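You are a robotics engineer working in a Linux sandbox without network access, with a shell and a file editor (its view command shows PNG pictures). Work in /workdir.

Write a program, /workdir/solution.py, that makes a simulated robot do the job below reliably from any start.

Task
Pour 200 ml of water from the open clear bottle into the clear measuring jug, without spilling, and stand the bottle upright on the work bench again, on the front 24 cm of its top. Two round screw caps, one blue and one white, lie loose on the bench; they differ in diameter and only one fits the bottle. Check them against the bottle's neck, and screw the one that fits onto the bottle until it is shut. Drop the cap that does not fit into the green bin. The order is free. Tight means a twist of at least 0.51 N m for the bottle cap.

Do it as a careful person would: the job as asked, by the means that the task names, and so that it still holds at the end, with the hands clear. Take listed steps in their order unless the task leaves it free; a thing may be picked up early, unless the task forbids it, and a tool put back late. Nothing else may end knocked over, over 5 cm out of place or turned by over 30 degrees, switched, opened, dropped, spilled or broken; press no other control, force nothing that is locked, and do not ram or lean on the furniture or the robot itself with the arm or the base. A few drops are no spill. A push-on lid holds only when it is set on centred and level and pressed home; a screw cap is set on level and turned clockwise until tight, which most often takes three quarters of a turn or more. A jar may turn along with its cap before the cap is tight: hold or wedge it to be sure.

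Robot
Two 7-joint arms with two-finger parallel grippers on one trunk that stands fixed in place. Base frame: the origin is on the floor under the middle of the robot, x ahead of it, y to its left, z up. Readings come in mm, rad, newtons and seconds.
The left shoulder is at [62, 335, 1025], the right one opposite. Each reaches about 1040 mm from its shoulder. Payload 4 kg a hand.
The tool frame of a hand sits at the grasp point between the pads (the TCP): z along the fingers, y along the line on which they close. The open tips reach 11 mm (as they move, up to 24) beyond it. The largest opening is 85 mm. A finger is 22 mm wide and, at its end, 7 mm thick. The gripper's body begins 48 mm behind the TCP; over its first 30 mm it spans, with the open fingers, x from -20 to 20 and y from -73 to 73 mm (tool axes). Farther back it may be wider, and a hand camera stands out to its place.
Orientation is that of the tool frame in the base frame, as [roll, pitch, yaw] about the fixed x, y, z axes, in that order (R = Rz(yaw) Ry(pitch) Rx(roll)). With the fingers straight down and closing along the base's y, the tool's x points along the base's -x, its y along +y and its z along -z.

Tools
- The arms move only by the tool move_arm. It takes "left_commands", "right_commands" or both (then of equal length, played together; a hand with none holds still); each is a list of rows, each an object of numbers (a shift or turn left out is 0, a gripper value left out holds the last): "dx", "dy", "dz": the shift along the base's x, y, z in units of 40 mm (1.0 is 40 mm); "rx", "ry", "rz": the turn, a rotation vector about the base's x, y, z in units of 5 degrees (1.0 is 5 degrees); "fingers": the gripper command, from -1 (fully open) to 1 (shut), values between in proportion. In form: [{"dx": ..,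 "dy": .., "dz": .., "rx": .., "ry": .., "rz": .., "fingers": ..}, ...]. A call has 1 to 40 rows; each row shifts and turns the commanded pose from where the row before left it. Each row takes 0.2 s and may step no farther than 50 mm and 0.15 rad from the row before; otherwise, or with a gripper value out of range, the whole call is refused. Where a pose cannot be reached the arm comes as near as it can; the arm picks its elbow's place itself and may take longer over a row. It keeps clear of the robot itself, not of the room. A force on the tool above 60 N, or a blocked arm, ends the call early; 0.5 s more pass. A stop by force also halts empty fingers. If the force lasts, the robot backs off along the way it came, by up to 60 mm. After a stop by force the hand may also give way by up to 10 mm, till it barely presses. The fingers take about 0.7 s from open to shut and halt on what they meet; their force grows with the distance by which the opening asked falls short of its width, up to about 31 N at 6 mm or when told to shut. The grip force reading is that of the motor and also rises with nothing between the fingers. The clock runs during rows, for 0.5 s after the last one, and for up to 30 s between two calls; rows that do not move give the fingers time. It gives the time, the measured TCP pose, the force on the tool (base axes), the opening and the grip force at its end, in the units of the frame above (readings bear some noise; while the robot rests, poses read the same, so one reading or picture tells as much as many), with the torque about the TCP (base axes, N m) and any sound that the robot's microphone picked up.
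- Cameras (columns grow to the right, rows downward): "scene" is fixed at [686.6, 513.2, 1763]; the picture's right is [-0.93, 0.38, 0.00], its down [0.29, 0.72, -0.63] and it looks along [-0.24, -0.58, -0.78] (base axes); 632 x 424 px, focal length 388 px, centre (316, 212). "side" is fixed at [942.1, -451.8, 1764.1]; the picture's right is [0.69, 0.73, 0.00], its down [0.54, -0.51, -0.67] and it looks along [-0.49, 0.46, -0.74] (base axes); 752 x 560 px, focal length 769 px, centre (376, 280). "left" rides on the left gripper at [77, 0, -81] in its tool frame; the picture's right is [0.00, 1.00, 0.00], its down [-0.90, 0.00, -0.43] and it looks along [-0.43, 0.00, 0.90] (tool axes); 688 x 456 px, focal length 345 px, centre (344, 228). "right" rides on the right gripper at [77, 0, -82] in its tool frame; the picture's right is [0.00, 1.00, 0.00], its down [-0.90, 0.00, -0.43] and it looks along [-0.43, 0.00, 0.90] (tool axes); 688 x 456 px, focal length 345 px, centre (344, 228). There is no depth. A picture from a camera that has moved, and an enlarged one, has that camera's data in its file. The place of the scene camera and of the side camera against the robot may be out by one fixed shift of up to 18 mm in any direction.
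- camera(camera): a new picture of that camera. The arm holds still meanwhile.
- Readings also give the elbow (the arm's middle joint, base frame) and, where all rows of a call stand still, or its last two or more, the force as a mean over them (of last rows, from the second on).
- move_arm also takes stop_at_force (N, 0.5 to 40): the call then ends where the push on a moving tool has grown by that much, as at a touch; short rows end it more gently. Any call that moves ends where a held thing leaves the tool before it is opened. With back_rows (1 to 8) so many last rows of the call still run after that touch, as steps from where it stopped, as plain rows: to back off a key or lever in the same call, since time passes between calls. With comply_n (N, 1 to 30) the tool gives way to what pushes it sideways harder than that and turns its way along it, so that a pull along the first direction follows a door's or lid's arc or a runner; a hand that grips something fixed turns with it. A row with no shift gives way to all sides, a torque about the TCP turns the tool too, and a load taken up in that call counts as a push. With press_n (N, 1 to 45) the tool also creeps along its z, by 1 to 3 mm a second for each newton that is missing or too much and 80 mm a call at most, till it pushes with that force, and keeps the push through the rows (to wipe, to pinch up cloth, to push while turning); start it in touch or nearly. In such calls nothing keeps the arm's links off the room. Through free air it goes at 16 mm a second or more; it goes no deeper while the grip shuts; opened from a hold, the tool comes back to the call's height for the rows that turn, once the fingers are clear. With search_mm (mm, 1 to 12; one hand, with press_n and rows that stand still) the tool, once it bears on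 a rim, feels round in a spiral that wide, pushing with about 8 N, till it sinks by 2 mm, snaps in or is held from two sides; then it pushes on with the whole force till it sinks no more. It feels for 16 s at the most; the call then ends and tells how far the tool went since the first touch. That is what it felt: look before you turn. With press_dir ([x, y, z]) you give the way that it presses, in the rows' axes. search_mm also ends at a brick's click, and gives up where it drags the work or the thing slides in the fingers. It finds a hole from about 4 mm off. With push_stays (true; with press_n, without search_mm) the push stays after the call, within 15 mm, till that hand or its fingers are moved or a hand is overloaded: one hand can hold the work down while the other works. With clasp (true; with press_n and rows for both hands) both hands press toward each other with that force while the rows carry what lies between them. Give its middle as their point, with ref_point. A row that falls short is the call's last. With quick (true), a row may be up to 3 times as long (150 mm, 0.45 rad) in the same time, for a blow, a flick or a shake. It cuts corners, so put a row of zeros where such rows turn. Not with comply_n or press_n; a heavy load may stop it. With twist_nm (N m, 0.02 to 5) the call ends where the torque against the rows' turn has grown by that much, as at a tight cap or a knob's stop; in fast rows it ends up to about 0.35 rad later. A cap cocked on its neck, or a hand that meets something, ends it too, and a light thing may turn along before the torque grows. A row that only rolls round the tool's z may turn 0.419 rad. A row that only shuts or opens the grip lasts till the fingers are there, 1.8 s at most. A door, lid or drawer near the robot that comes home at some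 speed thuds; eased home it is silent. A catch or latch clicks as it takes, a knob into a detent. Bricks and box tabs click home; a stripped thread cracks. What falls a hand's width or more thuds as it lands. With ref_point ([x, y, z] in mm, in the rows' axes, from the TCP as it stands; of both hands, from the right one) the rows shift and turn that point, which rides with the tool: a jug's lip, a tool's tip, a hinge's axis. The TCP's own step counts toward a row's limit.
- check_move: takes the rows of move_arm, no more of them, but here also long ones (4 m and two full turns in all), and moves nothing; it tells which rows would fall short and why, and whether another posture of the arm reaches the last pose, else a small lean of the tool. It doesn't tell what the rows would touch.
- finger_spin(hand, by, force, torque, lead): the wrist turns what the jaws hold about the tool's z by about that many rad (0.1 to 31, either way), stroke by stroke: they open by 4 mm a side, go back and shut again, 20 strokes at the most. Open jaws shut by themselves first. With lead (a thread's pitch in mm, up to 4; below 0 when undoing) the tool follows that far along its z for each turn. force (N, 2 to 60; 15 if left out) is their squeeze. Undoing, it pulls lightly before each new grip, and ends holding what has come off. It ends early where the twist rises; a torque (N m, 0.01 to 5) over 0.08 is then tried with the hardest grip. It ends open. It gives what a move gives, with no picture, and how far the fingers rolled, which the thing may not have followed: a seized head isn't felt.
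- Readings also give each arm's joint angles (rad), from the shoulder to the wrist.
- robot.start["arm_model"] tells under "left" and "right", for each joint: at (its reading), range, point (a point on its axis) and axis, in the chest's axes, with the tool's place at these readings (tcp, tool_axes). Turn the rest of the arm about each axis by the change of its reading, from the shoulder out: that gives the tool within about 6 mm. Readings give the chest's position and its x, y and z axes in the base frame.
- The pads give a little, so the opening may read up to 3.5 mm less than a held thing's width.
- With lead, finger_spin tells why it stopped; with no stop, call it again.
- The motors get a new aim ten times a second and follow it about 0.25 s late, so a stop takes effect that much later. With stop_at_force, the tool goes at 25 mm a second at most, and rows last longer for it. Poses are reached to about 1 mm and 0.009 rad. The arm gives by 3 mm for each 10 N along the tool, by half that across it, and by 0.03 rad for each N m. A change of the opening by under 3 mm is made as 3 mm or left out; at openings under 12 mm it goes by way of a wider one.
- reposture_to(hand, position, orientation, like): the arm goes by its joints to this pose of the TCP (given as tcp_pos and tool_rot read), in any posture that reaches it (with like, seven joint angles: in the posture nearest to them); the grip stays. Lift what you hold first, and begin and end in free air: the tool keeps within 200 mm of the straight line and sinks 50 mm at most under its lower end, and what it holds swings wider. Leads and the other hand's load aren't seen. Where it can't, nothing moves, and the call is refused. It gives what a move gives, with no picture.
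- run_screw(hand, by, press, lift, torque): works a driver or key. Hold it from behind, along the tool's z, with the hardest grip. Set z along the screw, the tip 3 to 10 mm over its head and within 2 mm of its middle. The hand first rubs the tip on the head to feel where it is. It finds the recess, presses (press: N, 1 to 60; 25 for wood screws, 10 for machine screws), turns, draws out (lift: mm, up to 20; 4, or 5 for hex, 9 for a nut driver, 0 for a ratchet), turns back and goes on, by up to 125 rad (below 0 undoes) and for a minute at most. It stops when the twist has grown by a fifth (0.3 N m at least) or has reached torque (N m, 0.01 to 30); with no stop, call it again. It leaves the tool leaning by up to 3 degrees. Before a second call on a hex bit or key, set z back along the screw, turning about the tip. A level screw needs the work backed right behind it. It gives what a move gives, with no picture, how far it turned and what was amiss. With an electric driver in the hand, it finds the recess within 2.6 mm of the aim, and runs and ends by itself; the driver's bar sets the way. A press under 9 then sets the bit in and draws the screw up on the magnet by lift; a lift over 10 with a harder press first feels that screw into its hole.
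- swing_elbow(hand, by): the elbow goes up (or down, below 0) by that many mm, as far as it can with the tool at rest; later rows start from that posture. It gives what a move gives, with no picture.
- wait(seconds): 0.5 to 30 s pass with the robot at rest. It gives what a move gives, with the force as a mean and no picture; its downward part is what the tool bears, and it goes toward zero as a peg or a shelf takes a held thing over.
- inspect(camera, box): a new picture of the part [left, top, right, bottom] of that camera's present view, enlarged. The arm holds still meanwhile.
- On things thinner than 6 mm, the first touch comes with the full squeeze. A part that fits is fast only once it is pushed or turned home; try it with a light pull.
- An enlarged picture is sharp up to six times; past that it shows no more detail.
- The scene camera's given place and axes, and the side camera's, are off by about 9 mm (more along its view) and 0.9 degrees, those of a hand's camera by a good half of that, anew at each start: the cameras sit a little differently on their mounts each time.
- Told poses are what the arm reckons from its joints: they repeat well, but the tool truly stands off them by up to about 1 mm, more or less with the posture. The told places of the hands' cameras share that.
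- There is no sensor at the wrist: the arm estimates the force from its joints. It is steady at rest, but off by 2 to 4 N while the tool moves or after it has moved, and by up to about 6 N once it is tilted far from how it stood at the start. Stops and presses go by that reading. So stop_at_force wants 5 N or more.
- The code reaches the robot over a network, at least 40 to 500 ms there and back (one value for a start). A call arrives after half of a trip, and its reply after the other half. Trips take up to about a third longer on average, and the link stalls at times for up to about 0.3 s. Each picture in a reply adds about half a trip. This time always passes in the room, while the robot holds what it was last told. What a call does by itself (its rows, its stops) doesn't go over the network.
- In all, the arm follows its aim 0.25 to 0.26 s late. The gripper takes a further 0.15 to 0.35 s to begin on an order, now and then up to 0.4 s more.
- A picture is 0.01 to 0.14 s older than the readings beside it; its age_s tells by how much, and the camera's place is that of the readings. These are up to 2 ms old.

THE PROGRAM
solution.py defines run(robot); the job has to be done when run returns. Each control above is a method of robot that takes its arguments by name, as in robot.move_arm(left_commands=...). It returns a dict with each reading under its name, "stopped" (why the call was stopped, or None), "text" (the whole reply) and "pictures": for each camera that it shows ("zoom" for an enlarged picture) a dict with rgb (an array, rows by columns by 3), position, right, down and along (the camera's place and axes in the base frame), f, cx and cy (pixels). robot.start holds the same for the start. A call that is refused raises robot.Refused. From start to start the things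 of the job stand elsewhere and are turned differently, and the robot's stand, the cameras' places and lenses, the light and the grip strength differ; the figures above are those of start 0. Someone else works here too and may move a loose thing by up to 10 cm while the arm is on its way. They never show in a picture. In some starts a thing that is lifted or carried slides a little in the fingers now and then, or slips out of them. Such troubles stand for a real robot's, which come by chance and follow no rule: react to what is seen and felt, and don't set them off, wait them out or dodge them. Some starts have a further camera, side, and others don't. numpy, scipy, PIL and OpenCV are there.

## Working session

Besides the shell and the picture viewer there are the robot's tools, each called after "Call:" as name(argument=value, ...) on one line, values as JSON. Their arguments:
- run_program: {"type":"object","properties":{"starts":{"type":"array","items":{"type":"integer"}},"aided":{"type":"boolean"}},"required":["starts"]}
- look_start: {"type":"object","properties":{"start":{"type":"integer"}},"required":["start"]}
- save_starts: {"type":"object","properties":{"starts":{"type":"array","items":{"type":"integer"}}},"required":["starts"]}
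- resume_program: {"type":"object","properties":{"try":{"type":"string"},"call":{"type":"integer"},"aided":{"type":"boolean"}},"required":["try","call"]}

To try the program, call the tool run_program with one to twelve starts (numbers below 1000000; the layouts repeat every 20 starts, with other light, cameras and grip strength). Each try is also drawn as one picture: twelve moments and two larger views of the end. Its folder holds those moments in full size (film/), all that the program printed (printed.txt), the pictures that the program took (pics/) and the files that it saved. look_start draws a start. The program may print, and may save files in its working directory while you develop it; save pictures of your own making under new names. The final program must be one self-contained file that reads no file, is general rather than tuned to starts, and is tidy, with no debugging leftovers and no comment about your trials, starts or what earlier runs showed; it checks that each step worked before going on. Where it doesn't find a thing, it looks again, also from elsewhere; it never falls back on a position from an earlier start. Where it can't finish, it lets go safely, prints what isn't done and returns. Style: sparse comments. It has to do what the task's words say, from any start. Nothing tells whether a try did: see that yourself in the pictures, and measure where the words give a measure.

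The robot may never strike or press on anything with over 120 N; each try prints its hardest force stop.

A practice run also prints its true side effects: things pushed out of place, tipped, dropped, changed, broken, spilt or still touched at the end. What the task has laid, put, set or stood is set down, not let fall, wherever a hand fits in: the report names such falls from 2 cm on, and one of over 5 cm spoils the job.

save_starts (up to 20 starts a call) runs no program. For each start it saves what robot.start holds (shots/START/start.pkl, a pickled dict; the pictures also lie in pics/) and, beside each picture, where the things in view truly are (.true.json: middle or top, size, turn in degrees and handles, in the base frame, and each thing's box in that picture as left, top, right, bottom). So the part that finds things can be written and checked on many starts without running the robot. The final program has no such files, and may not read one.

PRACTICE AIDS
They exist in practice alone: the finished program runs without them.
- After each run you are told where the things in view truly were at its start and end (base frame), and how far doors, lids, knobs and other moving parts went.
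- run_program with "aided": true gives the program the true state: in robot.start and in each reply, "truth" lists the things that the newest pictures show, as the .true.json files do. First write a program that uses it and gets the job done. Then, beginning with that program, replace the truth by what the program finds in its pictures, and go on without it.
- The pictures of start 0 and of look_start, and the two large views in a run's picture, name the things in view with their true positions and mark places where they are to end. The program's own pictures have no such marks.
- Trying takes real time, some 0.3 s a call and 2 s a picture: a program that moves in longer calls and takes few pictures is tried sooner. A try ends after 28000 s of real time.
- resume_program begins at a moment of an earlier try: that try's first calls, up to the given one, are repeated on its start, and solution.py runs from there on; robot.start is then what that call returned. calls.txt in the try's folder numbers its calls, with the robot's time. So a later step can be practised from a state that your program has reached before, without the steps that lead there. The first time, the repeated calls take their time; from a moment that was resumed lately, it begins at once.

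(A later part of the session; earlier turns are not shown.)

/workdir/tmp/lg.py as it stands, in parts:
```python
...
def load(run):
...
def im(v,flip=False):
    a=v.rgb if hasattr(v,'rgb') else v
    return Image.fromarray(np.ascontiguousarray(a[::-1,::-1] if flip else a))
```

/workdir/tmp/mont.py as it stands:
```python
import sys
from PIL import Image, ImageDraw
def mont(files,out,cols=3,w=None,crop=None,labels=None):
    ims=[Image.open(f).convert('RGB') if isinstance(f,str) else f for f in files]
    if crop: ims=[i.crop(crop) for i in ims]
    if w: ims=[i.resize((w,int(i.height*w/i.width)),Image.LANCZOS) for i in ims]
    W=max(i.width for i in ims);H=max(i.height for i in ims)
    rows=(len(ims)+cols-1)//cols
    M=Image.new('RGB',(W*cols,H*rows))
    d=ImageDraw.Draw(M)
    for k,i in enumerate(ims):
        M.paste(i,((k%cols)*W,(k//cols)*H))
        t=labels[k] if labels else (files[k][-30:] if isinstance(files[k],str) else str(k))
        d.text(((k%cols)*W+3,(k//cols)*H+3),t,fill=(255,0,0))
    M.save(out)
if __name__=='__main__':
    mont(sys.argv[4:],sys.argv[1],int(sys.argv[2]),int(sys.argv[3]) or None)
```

View /workdir/tmp/m1.png

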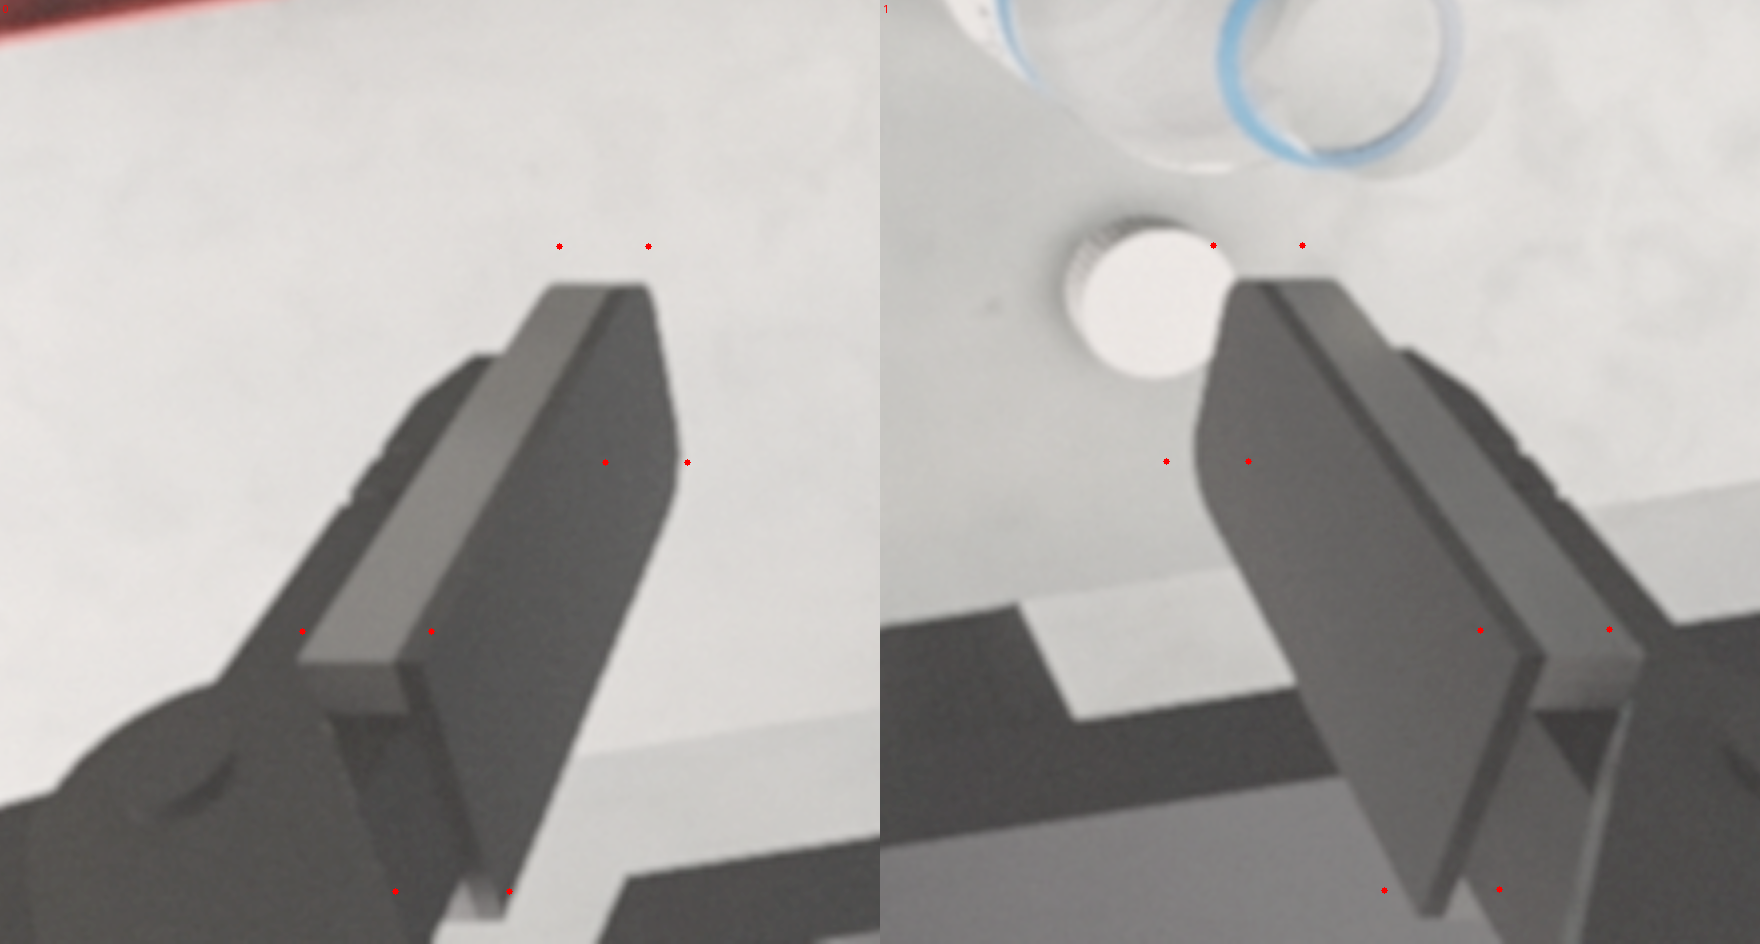

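```bash
cd /workdir && ls -la . dev tmp runs && cat dev/base.py
```

```text
.:
total 44
drwxr-xr-x  8 agent agent  4096 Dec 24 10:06 .
drwxr-xr-x 22 root  root   4096 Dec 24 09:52 ..
drwxr-xr-x  2 agent agent  4096 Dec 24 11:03 dev
drwxr-xr-x  2 agent agent  4096 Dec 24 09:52 pics
drwxr-xr-x 14 agent agent  4096 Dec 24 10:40 runs
drwxr-xr-x 22 agent agent  4096 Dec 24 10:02 shots
-rw-r--r--  1 agent agent 11530 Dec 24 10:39 solution.py
drwxr-xr-x  3 agent agent  4096 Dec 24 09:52 start0
drwxr-xr-x  2 agent agent  4096 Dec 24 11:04 tmp

dev:
total 48
drwxr-xr-x 2 agent agent 4096 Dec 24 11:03 .
drwxr-xr-x 8 agent agent 4096 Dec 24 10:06 ..
-rw-r--r-- 1 agent agent 5925 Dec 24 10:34 base.py
-rw-r--r-- 1 agent agent 3770 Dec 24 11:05 calib.py
-rw-r--r-- 1 agent agent 1674 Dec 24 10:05 e1.py
-rw-r--r-- 1 agent agent 1692 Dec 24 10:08 e2.py
-rw-r--r-- 1 agent agent 5605 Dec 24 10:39 e3.py
-rw-r--r-- 1 agent agent 2353 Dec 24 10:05 exp_lib.py
-rw-r--r-- 1 agent agent 2392 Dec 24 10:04 kin.py
-rw-r--r-- 1 agent agent  735 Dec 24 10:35 s1.py

runs:
total 56
drwxr-xr-x 14 agent agent 4096 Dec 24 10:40 .
drwxr-xr-x  8 agent agent 4096 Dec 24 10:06 ..
drwxr-xr-x  4 agent agent 4096 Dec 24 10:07 002_start0
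drwxr-xr-x  4 agent agent 4096 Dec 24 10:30 003_start0
drwxr-xr-x  4 agent agent 4096 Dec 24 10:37 004_start1
drwxr-xr-x  4 agent agent 4096 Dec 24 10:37 004_start10
drwxr-xr-x  4 agent agent 4096 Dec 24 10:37 004_start3
drwxr-xr-x  4 agent agent 4096 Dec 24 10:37 004_start7
drwxr-xr-x  4 agent agent 4096 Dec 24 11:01 005_start0
drwxr-xr-x  4 agent agent 4096 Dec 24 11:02 005_start1
drwxr-xr-x  4 agent agent 4096 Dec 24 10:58 005_start2
drwxr-xr-x  4 agent agent 4096 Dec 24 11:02 005_start4
drwxr-xr-x  4 agent agent 4096 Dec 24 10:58 005_start5
drwxr-xr-x  4 agent agent 4096 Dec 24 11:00 005_start8

tmp:
total 4348
drwxr-xr-x 2 agent agent    4096 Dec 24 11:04 .
drwxr-xr-x 8 agent agent    4096 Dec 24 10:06 ..
-rw-r--r-- 1 agent agent     589 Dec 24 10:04 k1.py
-rw-r--r-- 1 agent agent     730 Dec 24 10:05 k2.py
-rw-r--r-- 1 agent agent     691 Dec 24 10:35 k3.py
-rw-r--r-- 1 agent agent     889 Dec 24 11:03 lg.py
-rw-r--r-- 1 agent agent  822629 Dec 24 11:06 m1.png
-rw-r--r-- 1 agent agent 3587057 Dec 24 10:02 m2.png
-rw-r--r-- 1 agent agent     813 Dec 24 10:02 mont.py
-rw-r--r-- 1 agent agent    1183 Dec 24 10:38 prof.py
-rw-r--r-- 1 agent agent    1371 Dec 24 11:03 t1.py
-rw-r--r-- 1 agent agent    1801 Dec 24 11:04 t2.py
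import time
import cv2
import numpy as np
from scipy.optimize import least_squares
from scipy.spatial.transform import Rotation as Rot

UP = np.array([0.0, 0.0, 1.0])
SIDES = ('left', 'right')


def unit(v):
    return v / np.linalg.norm(v)


def rotv(v):
    return Rot.from_rotvec(v).as_matrix()


def logv(R):
    return Rot.from_matrix(R).as_rotvec()


def toward(heading):
    return np.array([np.cos(np.radians(heading)), np.sin(np.radians(heading)), 0.0])


def aim(heading, dip, roll=0.0):
    """Tool axes with the fingers toward a heading and dipped below level; at roll 0 the camera is on top."""
    z = toward(heading) * np.cos(np.radians(dip)) - UP * np.sin(np.radians(dip))
    y = toward(heading - 90)
    return rotv(z * np.radians(roll)) @ np.column_stack([np.cross(y, z), y, z])


class View:
    """A picture with its camera."""

    def __init__(self, pic, tool=None):
        self.rgb = np.asarray(pic['rgb'])
        self.pos = np.array(pic['position'], float)
        self.axes = Rot.from_matrix(np.column_stack([pic['right'], pic['down'], pic['along']])).as_matrix()
        self.f, self.c = pic['f'], np.array([pic['cx'], pic['cy']]) - 0.5
        self.told = self.pos, self.axes
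        self.tool = tool

    def correct(self, fix):
        pos, axes = self.told
        self.pos, self.axes = pos + axes @ fix[:3], axes @ rotv(fix[3:])
        return self

    def project(self, P):
        q = (np.asarray(P, float) - self.pos) @ self.axes
        return self.c + self.f * q[..., :2] / np.maximum(q[..., 2:], 1e-3)

    def ray(self, uv):
        q = (np.asarray(uv, float) - self.c) / self.f
        return np.concatenate([q, np.ones_like(q[..., :1])], -1) @ self.axes.T

    def on_level(self, uv, z):
        d = self.ray(uv)
        return self.pos + d * (z - self.pos[2]) / d[..., 2:]


class Rig:
    def __init__(self, robot):
        self.robot = robot
        self.now = dict(robot.start)
        self.log = []
        self.goal = {s: self.pose(s) for s in SIDES}
        self.fix = {s: np.zeros(6) for s in SIDES}
        self.mount = {}
        for s in SIDES:
            pic = robot.start.get('pictures', {}).get(s) or self.call('camera', camera=s)['pictures'][s]
            view, (p, R) = View(pic), self.pose(s)
            self.mount[s] = R.T @ (view.pos - p), R.T @ view.axes

    def call(self, name, **args):
        t0 = time.time()
        reply = getattr(self.robot, name)(**args)
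        self.now.update({k: v for k, v in reply.items() if k != 'pictures'})
        self.log.append((name, args, dict(reply), time.time() - t0))
        if reply.get('stopped'): print('STOPPED', name, reply['stopped'])
        return reply

    def pose(self, side):
        return np.array(self.now[side + '_tcp_pos']), Rot.from_euler('xyz', self.now[side + '_tool_rot']).as_matrix()

    def joints(self, side):
        return np.array(self.now[side + '_joint angles'])

    def look(self, side, box=None):
        if box is None:
            pic = self.call('camera', camera=side)['pictures'][side]
        else:
            pic = self.call('inspect', camera=side, box=[int(round(v)) for v in box])['pictures']['zoom']
        return View(pic, self.pose(side)).correct(self.fix[side])

    def eye_pose(self, side, eye, target, top):
        """Tool pose that puts the hand camera at eye, looking at target, the picture's top toward top."""
        along = unit(np.asarray(target, float) - eye)
        down = -unit(top - along * (top @ along))
        offset, axes = self.mount[side]
        R = np.column_stack([np.cross(down, along), down, along]) @ axes.T
        return eye - R @ offset, R

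    def steps(self, side, path, mm, rad):
        p0, R0 = self.goal[side]
        out = []
        for p, R in path:
            d, w = p - p0, logv(R @ R0.T)
            out.append((d, w, max(1, int(np.ceil(max(np.linalg.norm(d) / mm, np.linalg.norm(w) / rad))))))
            p0, R0 = p, R
        return out

    def move(self, paths, mm=45, rad=0.14, fingers=None, **args):
        """Runs each hand along its list of poses; two hands' lists are played together."""
        legs = {s: self.steps(s, path, mm, rad) for s, path in paths.items()}
        counts = np.max([[n for _, _, n in leg] for leg in legs.values()], 0)
        rows = {}
        for s, leg in legs.items():
            rows[s] = []
            for (d, w, _), n in zip(leg, counts):
                row = dict(zip(('dx', 'dy', 'dz', 'rx', 'ry', 'rz'), (np.r_[d / 40, np.degrees(w) / 5] / n).tolist()))
                if fingers is not None:
                    row['fingers'] = fingers
                rows[s] += [row] * n
        for i in range(0, counts.sum(), 40):
            reply = self.call('move_arm', **{s + '_commands': r[i:i + 40] for s, r in rows.items()}, **args)
            if reply['stopped']:
                break
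        for s, path in paths.items():
            (p, R), (pm, Rm) = path[-1], self.pose(s)
            off = np.linalg.norm(p - pm) > 4 or np.linalg.norm(logv(R @ Rm.T)) > 0.03
            if off: print('OFF', s, p - pm, logv(R @ Rm.T))
            self.goal[s] = (pm, Rm) if off or reply['stopped'] else (p, R)
        return reply

    def go(self, side, p=None, R=None, **args):
        p0, R0 = self.goal[side]
        return self.move({side: [(p0 if p is None else np.asarray(p, float), R0 if R is None else R)]}, **args)

    def show(self, side, tag=''):
        l = self.now
        print(tag, 't', l['time_s'], side, l[side + '_tcp_pos'], 'F', l[side + '_ft_force'], 'w', l[side + '_grip_width'], l[side + '_finger_force'], 'q', l[side + '_joint angles'], 'elbow', l[side + '_elbow'])

    def save(self):
        import pickle
        pickle.dump((self.robot.start, self.log), open('log.pkl', 'wb'))
        print('real', {n: round(sum(e[3] for e in self.log if e[0] == n), 1) for n in {e[0] for e in self.log}})
np.set_printoptions(precision=2, suppress=True, linewidth=200)
```

```bash
cd /workdir && cat dev/e3.py && cat tmp/lg.py && cat dev/kin.py
```

```text
SURVEY = {
    'right': [((430, -220, 1200), (0, 85, 180)), ((540, -220, 1200), (15, 75, -90)),
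              ((620, -200, 1200), (10, 76, 0)), ((510, -330, 1170), (20, 80, 90))],
    'left': [((440, 100, 1200), (-15, 85, 180)), ((540, 150, 1200), (-15, 75, 90)),
             ((620, 110, 1200), (-10, 76, 0)), ((510, 200, 1170), (-20, 80, -90))]}
BENCH = 880.0
def box_points(lo, hi, n=3):
    return np.stack(np.meshgrid(*[np.linspace(a, b, n) for a, b in zip(lo, hi)]), -1).reshape(-1, 3)
def tube_points(zs, rs, n=16):
    a = np.linspace(0, 2 * np.pi, n, endpoint=False)
    return np.concatenate([np.column_stack([r * np.cos(a), r * np.sin(a), np.full(n, z)]) for z, r in zip(zs, rs)])
HAND = np.concatenate([box_points((-11, -50, -20), (11, 50, 20)), box_points((-20, -73, -78), (20, 73, -35)),
                       tube_points(np.arange(-260, -70, 30), [48] * 7), box_points((55, -22, -110), (100, 22, -70)),
                       box_points((-70, -22, -140), (-40, 22, -90))])
zs = np.arange(0, 199, 9.0)
BOTTLE = tube_points(zs, np.interp(zs, [0, 133, 177, 198], [36, 36, 20, 19]))
def around(view, P, pad=6):
    uv = view.project(P); lo, hi = uv.min(0) - pad, uv.max(0) + pad
    return np.r_[np.maximum(lo, 0), np.minimum(hi, [688, 456])]
def run(robot):
    rig = Rig(robot)
    tr = {t['name']: t for t in robot.start['truth']}
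    def upd():
        tr.update({t['name']: t for t in rig.now.get('truth', [])})
        return np.r_[tr['water bottle']['centre'][:2], BENCH], np.r_[tr['measuring jug']['centre'][:2], BENCH]
    def tag(t): rig.log.append(('tag', {'tag': t}, dict(rig.now), 0))
    def grip(s, f): rig.call('move_arm', **{s + '_commands': [{'fingers': f}]})
    def side_view(t, h, dist, z, dip=43):
        R = aim(h, dip, 180); eye = t + z * UP - dist * toward(h)
        return eye - R @ rig.mount['right'][0], R
    try:
        for k in range(4):
            rig.move({s: [(np.array(SURVEY[s][k][0], float), aim(*SURVEY[s][k][1]))] for s in SIDES})
            for s in SIDES: tag('survey'); rig.look(s)
        b, j = upd()
        rig.go('right', *side_view(b, 60, 290, 200, 55)); rig.show('right')
        tag('bottle_r'); v = rig.look('right'); rig.look('right', around(v, b + BOTTLE))
        p, R = side_view(j, 50, 265, 95)
        rig.move({'right': [(p + 130 * UP, R), (p, R)]}); rig.show('right')
        tag('jug_r'); vj = rig.look('right')
        R = aim(-62, 10); G = 100
        pre = b + G * UP - 150 * R[:, 2]
        rig.call('reposture_to', hand='left', position=(pre + 170 * UP).tolist(), orientation=Rot.from_matrix(R).as_euler('xyz').tolist(), like=[0.1, 0.3, 0.1, 2.0, 1.4, -1.2, -0.7])
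        rig.goal['left'] = rig.pose('left'); rig.show('left')
        rig.go('left', pre, R); rig.show('left')
        tag('bottle_l'); v = rig.look('left'); b, j = upd(); rig.look('left', around(v, b + BOTTLE))
        rig.go('left', b + G * UP - 70 * R[:, 2], R, mm=25)
        tag('bottle_near'); rig.look('left'); b, j = upd()
        rig.go('left', b + G * UP, R, mm=20); grip('left', 1); rig.show('left')
        tag('held'); rig.look('left')
        H = -30; u = toward(H - 90); R1 = aim(H, 10); lip = (198 - G) * UP + 18 * u
        pts = np.concatenate([BOTTLE - G * UP, HAND @ R1.T]) - lip
        def pose(t):
            T = rotv(toward(H) * np.radians(t)); P = pts @ T.T - 27 * u
            floor = np.where(r < 108, 145 + 12, 105)
            return j - 27 * u + max((floor - P[:, 2]).max(), 170) * UP - T @ lip, T @ R1
        print('lip heights', [(t, round((pose(t)[0] + rotv(toward(H) * np.radians(t)) @ lip)[2] - 1025)) for t in (0, 30, 50, 66, 74, 80, 86, 90)])
        rig.go('left', b + (G + 170) * UP, R, mm=25)
        rig.move({'left': [pose(t) for t in (0, 15, 30, 45, 56)]}, mm=25, rad=0.08); rig.move({'left': [pose(t) for t in (62, 68)]}, mm=20, rad=0.04); rig.show('left')
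        tag('jug_r2'); vj = rig.look('right'); _, j2 = upd(); print('jug', j, j2)
        box = around(vj, j + tube_points([0, 55], [52, 55]))
        tag('jug0'); rig.look('right', box)
        t = 68.0; got = 0
        while t < 88 and got < 150:
            t += 1.5
            rig.go('left', *pose(t), rad=0.014); tag(f'tilt {t}')
            fs = [rig.call('wait', seconds=0.7)['left_mean force'][2] for _ in range(4 if t > 71 else 2)]
            got += 102 * (fs[-1] - fs[0]) * 1.2
            print(t, rig.now['time_s'], fs, round(got))
            if t > 71: rig.look('right', box)
        tag('pouring'); rig.look('right'); rig.look('left')
        rig.move({'left': [pose(t - 6), pose(t - 14)]}, rad=0.05); rig.move({'left': [pose(t) for t in (56, 45, 30, 15, 0)]}, mm=25, rad=0.08)
        tag('jug1'); rig.look('right', box)
        rig.go('left', b + (G + 170) * UP, R, mm=30); rig.go('left', b + (G + 12) * UP, R, mm=30); rig.go('left', b + (G - 3) * UP, R, stop_at_force=6); rig.show('left')
        grip('left', -1); rig.go('left', pre, R, mm=25)
        tag('bottle_l_after'); v = rig.look('left'); rig.look('left', around(v, b + BOTTLE))
        tag('jug2'); rig.look('right', box); rig.look('right')
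        rig.go('right', *side_view(j, 50, 265, 50, 30)); rig.show('right')
        tag('jug_low'); v = rig.look('right'); rig.look('right', around(v, j + tube_points([0, 55], [52, 55])))
        rig.go('left', pre + 200 * toward(100) + 100 * UP, R)
        rig.go('right', rig.goal['right'][0] + 170 * UP)
        rig.go('right', *side_view(b, 60, 290, 200, 55))
        tag('bottle_r_after'); v = rig.look('right'); rig.look('right', around(v, b + BOTTLE))
    finally:
        rig.save()
import pickle,sys,glob
sys.path.insert(0,'/workdir/tmp')
from mont import mont
from PIL import Image
exec(open('/workdir/dev/base.py').read())
def load(run):
    start,log=pickle.load(open(f'/workdir/runs/{run}/log.pkl','rb'))
    out={};cur=None;now=dict(start)
    for n,a,r,dt in log:
        now.update(r)
        if n=='tag': cur=a['tag']; out.setdefault(cur,[])
        elif n in('camera','inspect'):
            s=a['camera']; tool=(np.array(now[s+'_tcp_pos']),Rot.from_euler('xyz',now[s+'_tool_rot']).as_matrix()) if s in SIDES else None
            v=View(list(r['pictures'].values())[0],tool); v.side=s; v.truth={t['name']:t for t in r.get('truth',[])}; v.now=dict(now)
            out.setdefault(cur,[]).append(v)
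    return start,log,out
def im(v,flip=False):
    a=v.rgb if hasattr(v,'rgb') else v
    return Image.fromarray(np.ascontiguousarray(a[::-1,::-1] if flip else a))
import numpy as np
from scipy.spatial.transform import Rotation as Rot

def rotv(v):
    v = np.asarray(v, float)
    a = np.linalg.norm(v)
    if a < 1e-12:
        return np.eye(3)
    x, y, z = v / a
    K = np.array([[0, -z, y], [z, 0, -x], [-y, x, 0]])
    return np.eye(3) + np.sin(a) * K + (1 - np.cos(a)) * K @ K

def logv(R):
    return Rot.from_matrix(R).as_rotvec()

def aim(heading, dip, roll=0.0):
    """Tool axes: fingers toward heading, dipped below level (degrees), camera on top at roll 0."""
    h, d = np.radians([heading, dip])
    z = np.array([np.cos(h) * np.cos(d), np.sin(h) * np.cos(d), -np.sin(d)])
    y = np.array([np.sin(h), -np.cos(h), 0.0])
    return rotv(z * np.radians(roll)) @ np.column_stack([np.cross(y, z), y, z])

class Kin:
    def __init__(self, start, side):
        m = start['arm_model'][side]
        C = np.array(start['chest axes'], float).T
        c = np.array(start['chest position'], float)
        self.at = np.array(m['at']); self.lo, self.hi = np.array(m['range']).T
        self.pt = np.array(m['point']) @ C.T + c
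        self.ax = np.array(m['axis']) @ C.T
        self.ax /= np.linalg.norm(self.ax, axis=1)[:, None]
        self.tcp = C @ m['tcp'] + c
        self.R = Rot.from_matrix(C @ np.array(m['tool_axes']).T).as_matrix()
    def fk(self, q):
        R, t = np.eye(3), np.zeros(3)
        pts, axs = [], []
        for p, a, d in zip(self.pt, self.ax, q - self.at):
            pts.append(R @ p + t); axs.append(R @ a)
            J = rotv(a * d)
            t = t + R @ (p - J @ p); R = R @ J
        return R @ self.tcp + t, R @ self.R, np.array(pts), np.array(axs)
    def ik(self, p, R, q0, iters=80, margin=0.08):
        q = np.array(q0, float)
        for _ in range(iters):
            pc, Rc, pts, axs = self.fk(q)
            e = np.r_[(p - pc) / 300, logv(R @ Rc.T)]
            if np.abs(e).max() < 1e-3:
                return q, True
            J = np.vstack([np.cross(axs, pc - pts).T / 300, axs.T])
            for _ in range(3):
                dq = J.T @ np.linalg.solve(J @ J.T + 0.003 * np.eye(6), e)
                bad = ((q >= self.hi - margin) & (dq > 0)) | ((q <= self.lo + margin) & (dq < 0))
                if not bad.any(): break
                J[:, bad] = 0
            q = np.clip(q + dq * min(1, 0.3 / max(np.abs(dq).max(), 1e-9)), self.lo + margin, self.hi - margin)
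        return q, False
```

```bash
cd /workdir && cat dev/calib.py && cat tmp/t1.py
```

```text
def features(view):
    if not hasattr(view, 'keys'):
        grey = cv2.cvtColor(view.rgb, cv2.COLOR_RGB2GRAY)
        sift = cv2.SIFT_create(1500, contrastThreshold=0.015, enable_precise_upscale=True)
        keys, view.marks = sift.detectAndCompute(grey, None)
        view.keys = np.array([k.pt for k in keys])
        view.sizes = np.array([k.size for k in keys])
    return view.keys, view.marks


def cross_rays(a, ua, b, ub):
    """Where the rays of two views pass nearest, and by how many pixels they miss."""
    ra, rb = a.ray(ua), b.ray(ub)
    n = np.cross(ra, rb)
    nn = np.maximum((n * n).sum(-1), 1e-9)
    base = b.pos - a.pos
    ta, tb = (np.cross(base, rb) * n).sum(-1) / nn, (np.cross(base, ra) * n).sum(-1) / nn
    miss = n @ base / np.sqrt(nn) / np.hypot(ta / a.f, tb / b.f)
    return (a.pos + ra * ta[..., None] + b.pos + rb * tb[..., None]) / 2, miss


def shared_features(views):
    """Pixels [feature, view, 2] of the features seen more than once; NaN where one is not seen."""
    root = {}

    def find(k):
        while root.setdefault(k, k) != k:
            k = root[k]
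        return k

    for i, a in enumerate(views):
        for j, b in enumerate(views[:i]):
            (ka, da), (kb, db) = features(a), features(b)
            for m, n in cv2.BFMatcher().knnMatch(da, db, k=2):
                ua, ub = ka[m.queryIdx], kb[m.trainIdx]
                if m.distance < 0.8 * n.distance and np.linalg.norm(ua - ub) > 8 and a.sizes[m.queryIdx] < 12:
                    P, miss = cross_rays(a, ua, b, ub)
                    if abs(miss) < 25 and 150 < (P - a.pos) @ a.axes[:, 2] < 800:
                        root[find((i, *ua))] = find((j, *ub))
    tracks = {}
    for k in root:
        tracks.setdefault(find(k), []).append(k)
    tracks = [t for t in tracks.values() if len({k[0] for k in t}) == len(t)]
    uv = np.full((len(tracks), len(views), 2), np.nan)
    for n, track in enumerate(tracks):
        for i, u, v in track:
            uv[n, i] = u, v
    return uv


def calibrate(views, dbg=False):
    """Shift and turn of a hand camera on its mount, from features that its views share."""
    uv = shared_features(views)
    seen = np.isfinite(uv[..., 0])
    uv = np.nan_to_num(uv)
    spread = np.array([[4.0] * 3 + [0.007] * 3] + [PV] * len(views))

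    def errors(x, weight):
        fix = x.reshape(-1, 6) * spread
        for v, own in zip(views, fix[1:]):
            v.correct(fix[0] + own)
        rays = np.stack([v.ray(uv[:, i]) for i, v in enumerate(views)], 1)
        rays /= np.linalg.norm(rays, axis=-1, keepdims=True)
        A = (np.eye(3) - rays[..., None] * rays[..., None, :]) * weight[..., None, None] ** 2
        pos = np.array([v.pos for v in views])
        P = np.linalg.solve(A.sum(1) + 1e-9 * np.eye(3), (A @ pos[..., None]).sum(1))[..., 0]
        return np.clip(np.stack([v.project(P) for v in views], 1) - uv, -99, 99) * seen[..., None]

    x, weight = np.zeros(spread.size), seen * 1.0
    for scale in (12, 8, 5, 3, 2, 1.4, 1, 0.7, 0.5, 0.5, 0.5):
        weight = seen / np.sqrt(1 + (np.linalg.norm(errors(x, weight), axis=-1) / scale) ** 2)
        e = errors(x, weight)
        weight = seen / (1 + (np.linalg.norm(e, axis=-1) / scale) ** 2) / min(scale, 0.5)
        r = [(errors(x + d, weight) * weight[..., None])[seen].ravel() for d in np.eye(x.size + 1, x.size, -1) * 1e-3]
        J = (np.array(r[1:]) - r[0]) / 1e-3
        x = x - np.linalg.solve(J @ J.T + np.eye(x.size), J @ r[0] + x)
    worst = np.linalg.norm(errors(x, weight), axis=-1).max(1)
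    fix = x.reshape(-1, 6) * spread
    if dbg: print(np.c_[fix[1:, :3], np.degrees(fix[1:, 3:])])
    for v in views: v.correct(fix[0])
    return fix[0], int((worst < 1).sum()), np.median(worst)
PV=[0.5]*3+[0.0015]*3
exec(open('tmp/lg.py').read()); exec(open('dev/calib.py').read())
def cap_err(v,c):
    # blue cap top centre by colour centroid, corrected by the model's silhouette centroid
    a=np.linspace(0,2*np.pi,60); P=np.concatenate([np.column_stack([c[0]+21*np.cos(a),c[1]+21*np.sin(a),a*0+z]) for z in (880,896)])
    uv=v.project(P); h=cv2.convexHull(uv.astype('float32')); M=cv2.moments(h); m=np.array([M['m10'],M['m01']])/M['m00']
    if not(30<m[0]<660 and 30<m[1]<430): return None
    f=v.rgb.astype(float); b=(f[...,2]-f[...,0])/(f[...,2]+f[...,0]+1)>0.2
    n,l,st,ce=cv2.connectedComponentsWithStats(b.astype('uint8'))
    k=np.argmin(np.linalg.norm(ce-m,axis=1))
    if not 0.85<st[k,4]/M['m00']<1.25 or np.linalg.norm(ce[k]-m)>20: return None
    return (v.on_level(ce[k],888)-v.on_level(m,888))[:2]
for r in sorted(glob.glob('runs/005*')):
    s,l,o=load(r[5:]); c=[t for t in s['truth'] if t['name']=='bottle cap'][0]['centre']
    for sd in SIDES:
        vs=[View(s['pictures'][sd])]+[v for v in o['survey'] if v.side==sd]
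        e0=[cap_err(v,c) for v in vs]
        t=time.time(); fix,n,med=calibrate(vs); t=time.time()-t
        e1=[cap_err(v,c) for v in vs]
        print(r[9:],sd,fix[:3],np.degrees(fix[3:]),n,round(med,2),round(t,1),'|',np.round([np.linalg.norm(e) for e in e0 if e is not None],1),'->',[e.round(1).tolist() for e in e1 if e is not None])
```

```bash
cd /workdir && cat tmp/mont.py && python -c "
exec(open('tmp/lg.py').read())
s,l,o=load('005_start5')
print({k:len(v) for k,v in o.items()})
vs=o['survey']
mont([im(v) for v in vs if v.side=='left']+[im(v) for v in vs if v.side=='right'],'tmp/m1.png',3,1980)
for t in s['truth']: print(t)
"
```

```text
import sys
from PIL import Image, ImageDraw
def mont(files,out,cols=3,w=None,crop=None,labels=None):
    ims=[Image.open(f).convert('RGB') if isinstance(f,str) else f for f in files]
    if crop: ims=[i.crop(crop) for i in ims]
    if w: ims=[i.resize((w,int(i.height*w/i.width)),Image.LANCZOS) for i in ims]
    W=max(i.width for i in ims);H=max(i.height for i in ims)
    rows=(len(ims)+cols-1)//cols
    M=Image.new('RGB',(W*cols,H*rows))
    d=ImageDraw.Draw(M)
    for k,i in enumerate(ims):
        M.paste(i,((k%cols)*W,(k//cols)*H))
        t=labels[k] if labels else (files[k][-30:] if isinstance(files[k],str) else str(k))
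        d.text(((k%cols)*W+3,(k//cols)*H+3),t,fill=(255,0,0))
    M.save(out)
if __name__=='__main__':
    mont(sys.argv[4:],sys.argv[1],int(sys.argv[2]),int(sys.argv[3]) or None)
{'survey': 8, 'bottle_r': 2, 'jug_r': 1, 'bottle_l': 2, 'bottle_near': 1, 'held': 1, 'jug_r2': 1, 'jug0': 1, 'tilt 69.5': 0, 'tilt 71.0': 0, 'tilt 72.5': 1, 'tilt 74.0': 1, 'tilt 75.5': 1, 'tilt 77.0': 1, 'tilt 78.5': 1, 'tilt 80.0': 1, 'tilt 81.5': 1, 'tilt 83.0': 1, 'tilt 84.5': 1, 'tilt 86.0': 1, 'tilt 87.5': 1, 'tilt 89.0': 1, 'pouring': 2, 'jug1': 1, 'bottle_l_after': 2, 'jug2': 2, 'jug_low': 2, 'bottle_r_after': 2}
{'name': 'water bottle', 'centre': [600.0, -8.0, 979.0], 'size': [72.0, 72.0, 198.0], 'yaw': -122.0, 'tilt': 0, 'foot_top_z': [880.0, 1078.0]}
{'name': 'measuring jug', 'centre': [589.0, -228.0, 952.0], 'size': [173.0, 120.0, 145.0], 'yaw': 88.0, 'tilt': 0, 'foot_top_z': [880.0, 1025.0], 'handles': [[591.0, -147.0, 960.0]]}
{'name': 'bench front edge', 'top': [500.0, -50.0, 880.0], 'size': [230.0, 2000.0], 'yaw': 180.0}
{'name': 'canister cap', 'centre': [480.0, -30.0, 888.0], 'size': [48.0, 48.0, 16.0], 'yaw': 180.0, 'tilt': 0, 'foot_top_z': [880.0, 896.0]}
{'name': 'passed bin', 'centre': [731.0, 215.0, 910.0], 'size': [160.0, 115.0, 60.0], 'yaw': -150.0, 'tilt': 0, 'foot_top_z': [880.0, 940.0]}
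{'name': 'bottle cap', 'centre': [480.0, 170.0, 888.0], 'size': [42.0, 42.0, 16.0], 'yaw': 180.0, 'tilt': 0, 'foot_top_z': [880.0, 896.0]}
{'name': 'green start button', 'centre': [695.0, -160.0, 961.0], 'handles': [[695.0, -160.0, 966.0]], 'moves': 'slides', 'axis': [0.0, 0.0, -1.0], 'now': -0.0, 'shut_open': [0.0, 4.0]}
```

View /workdir/tmp/m1.png

```text
read_image /workdir/tmp/m1.png failed: ret.returncode=1, ret.stderr=b'convert: the picture is 5940x3936 pixels; each side may be at most 4096\n'
```

View /workdir/start0/pics/000_scene.png

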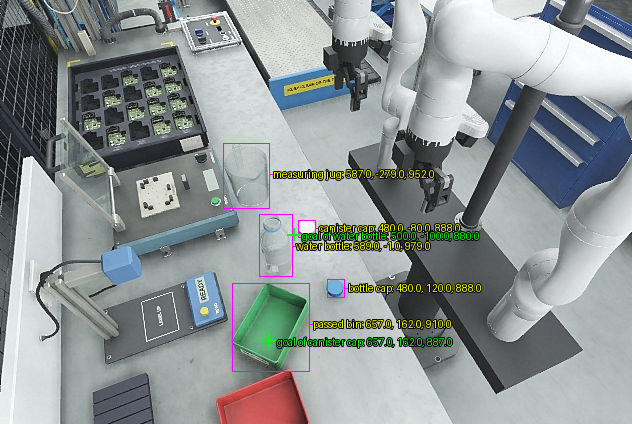

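```bash
cd /workdir && python -c "
exec(open('tmp/lg.py').read())
s,l,o=load('005_start5')
vs=o['survey']
mont([im(v) for v in vs if v.side=='left']+[im(v) for v in vs if v.side=='right'],'tmp/m1.png',3,660)
"; python -c "
import json,glob
for k in range(20):
    import pickle
    s=pickle.load(open(f'shots/{k}/start.pkl','rb'))
    T={}
    for f in glob.glob(f'shots/{k}/pics/*.true.json'):
        d=json.load(open(f))
        for t in (d if isinstance(d,list) else d.get('things',d)): T[t['name']]=t
    g=lambda n:[round(x) for x in (T[n].get('centre') or T[n].get('top'))[:2]]+[round(T[n].get('yaw',0))] if n in T else None
    print(k,list(s['pictures']),'bot',g('water bottle'),'jug',g('measuring jug'),'blue',g('bottle cap'),'white',g('canister cap'),'bin',g('passed bin'),'edge',g('bench front edge'))
"
```

```text
0 ['scene', 'right', 'left', 'side'] bot [589, -1, 41] jug [587, -279, -86] blue [480, 120, 180] white [480, -80, 180] bin [657, 162, 44] edge [500, -100, 180]
1 ['scene', 'right', 'left', 'side'] bot [642, -76, 180] jug [614, -323, 165] blue [530, 70, 180] white [530, -130, 180] bin [780, 150, 180] edge [550, -150, 180]
2 ['scene', 'right', 'left', 'side'] bot [585, 54, 40] jug [558, -213, 11] blue [480, 120, 180] white [480, -80, 180] bin [730, 200, 180] edge [500, -100, 180]
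3 ['scene', 'right', 'left', 'side'] bot [492, 12, 112] jug [540, -243, 63] blue [480, 120, 180] white [480, -80, 180] bin [680, 139, -153] edge [500, -100, 180]
4 ['scene', 'right', 'left', 'side'] bot [569, -88, -80] jug [581, -302, -74] blue [480, 120, 180] white [480, -80, 180] bin [693, 186, 176] edge [500, -100, 180]
5 ['scene', 'right', 'left', 'side'] bot [600, -8, -122] jug [589, -228, 88] blue [480, 170, 180] white [480, -30, 180] bin [731, 215, -150] edge [500, -50, 180]
6 ['scene', 'right', 'left', 'side'] bot [584, -74, 177] jug [559, -263, 95] blue [480, 120, 180] white [480, -80, 180] bin [703, 172, 35] edge [500, -100, 180]
7 ['scene', 'right', 'left', 'side'] bot [603, 61, -133] jug [545, -200, 180] blue [480, 120, 180] white [480, -80, 180] bin [730, 200, 180] edge [500, -100, 180]
8 ['scene', 'right', 'left', 'side'] bot [557, -32, -93] jug [580, -299, 61] blue [480, 70, 180] white [480, -130, 180] bin [691, 106, 79] edge [500, -150, 180]
9 ['scene', 'right', 'left', 'side'] bot [621, -65, 66] jug [578, -277, 171] blue [530, 120, 180] white [530, -80, 180] bin [684, 149, -86] edge [550, -100, 180]
10 ['scene', 'right', 'left', 'side'] bot [524, -120, 114] jug [512, -298, -149] blue [430, 70, -180] white [430, -130, -180] bin [649, 117, -147] edge [450, -150, -180]
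11 ['scene', 'right', 'left', 'side'] bot [564, -97, 173] jug [562, -393, 131] blue [480, 70, 180] white [480, -130, 180] bin [730, 150, 180] edge [500, -150, 180]
12 ['scene', 'right', 'left', 'side'] bot [597, 1, 28] jug [562, -228, 133] blue [480, 170, 180] white [480, -30, 180] bin [646, 215, -101] edge [500, -50, 180]
13 ['scene', 'right', 'left', 'side'] bot [536, 73, -93] jug [518, -191, 25] blue [430, 170, 180] white [430, -30, 180] bin [680, 250, 180] edge [450, -50, 180]
14 ['scene', 'right', 'left', 'side'] bot [584, -20, 95] jug [559, -324, 123] blue [480, 120, 180] white [480, -80, 180] bin [667, 168, 47] edge [500, -100, 180]
15 ['scene', 'right', 'left', 'side'] bot [571, -32, 180] jug [577, -226, 119] blue [480, 170, 180] white [480, -30, 180] bin [654, 204, -159] edge [500, -50, 180]
16 ['scene', 'right', 'left', 'side'] bot [566, -26, 22] jug [566, -296, -159] blue [480, 120, 180] white [480, -80, 180] bin [786, 170, 177] edge [500, -100, 180]
17 ['scene', 'right', 'left', 'side'] bot [546, -45, -94] jug [562, -341, -13] blue [480, 70, 180] white [480, -130, 180] bin [633, 107, 21] edge [500, -150, 180]
18 ['scene', 'right', 'left', 'side'] bot [561, -7, -79] jug [557, -264, -10] blue [480, 170, 180] white [480, -30, 180] bin [674, 174, 32] edge [500, -50, 180]
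19 ['scene', 'right', 'left', 'side'] bot [577, -38, -25] jug [573, -274, 35] blue [480, 120, 180] white [480, -80, 180] bin [670, 182, -92] edge [500, -100, 180]
```

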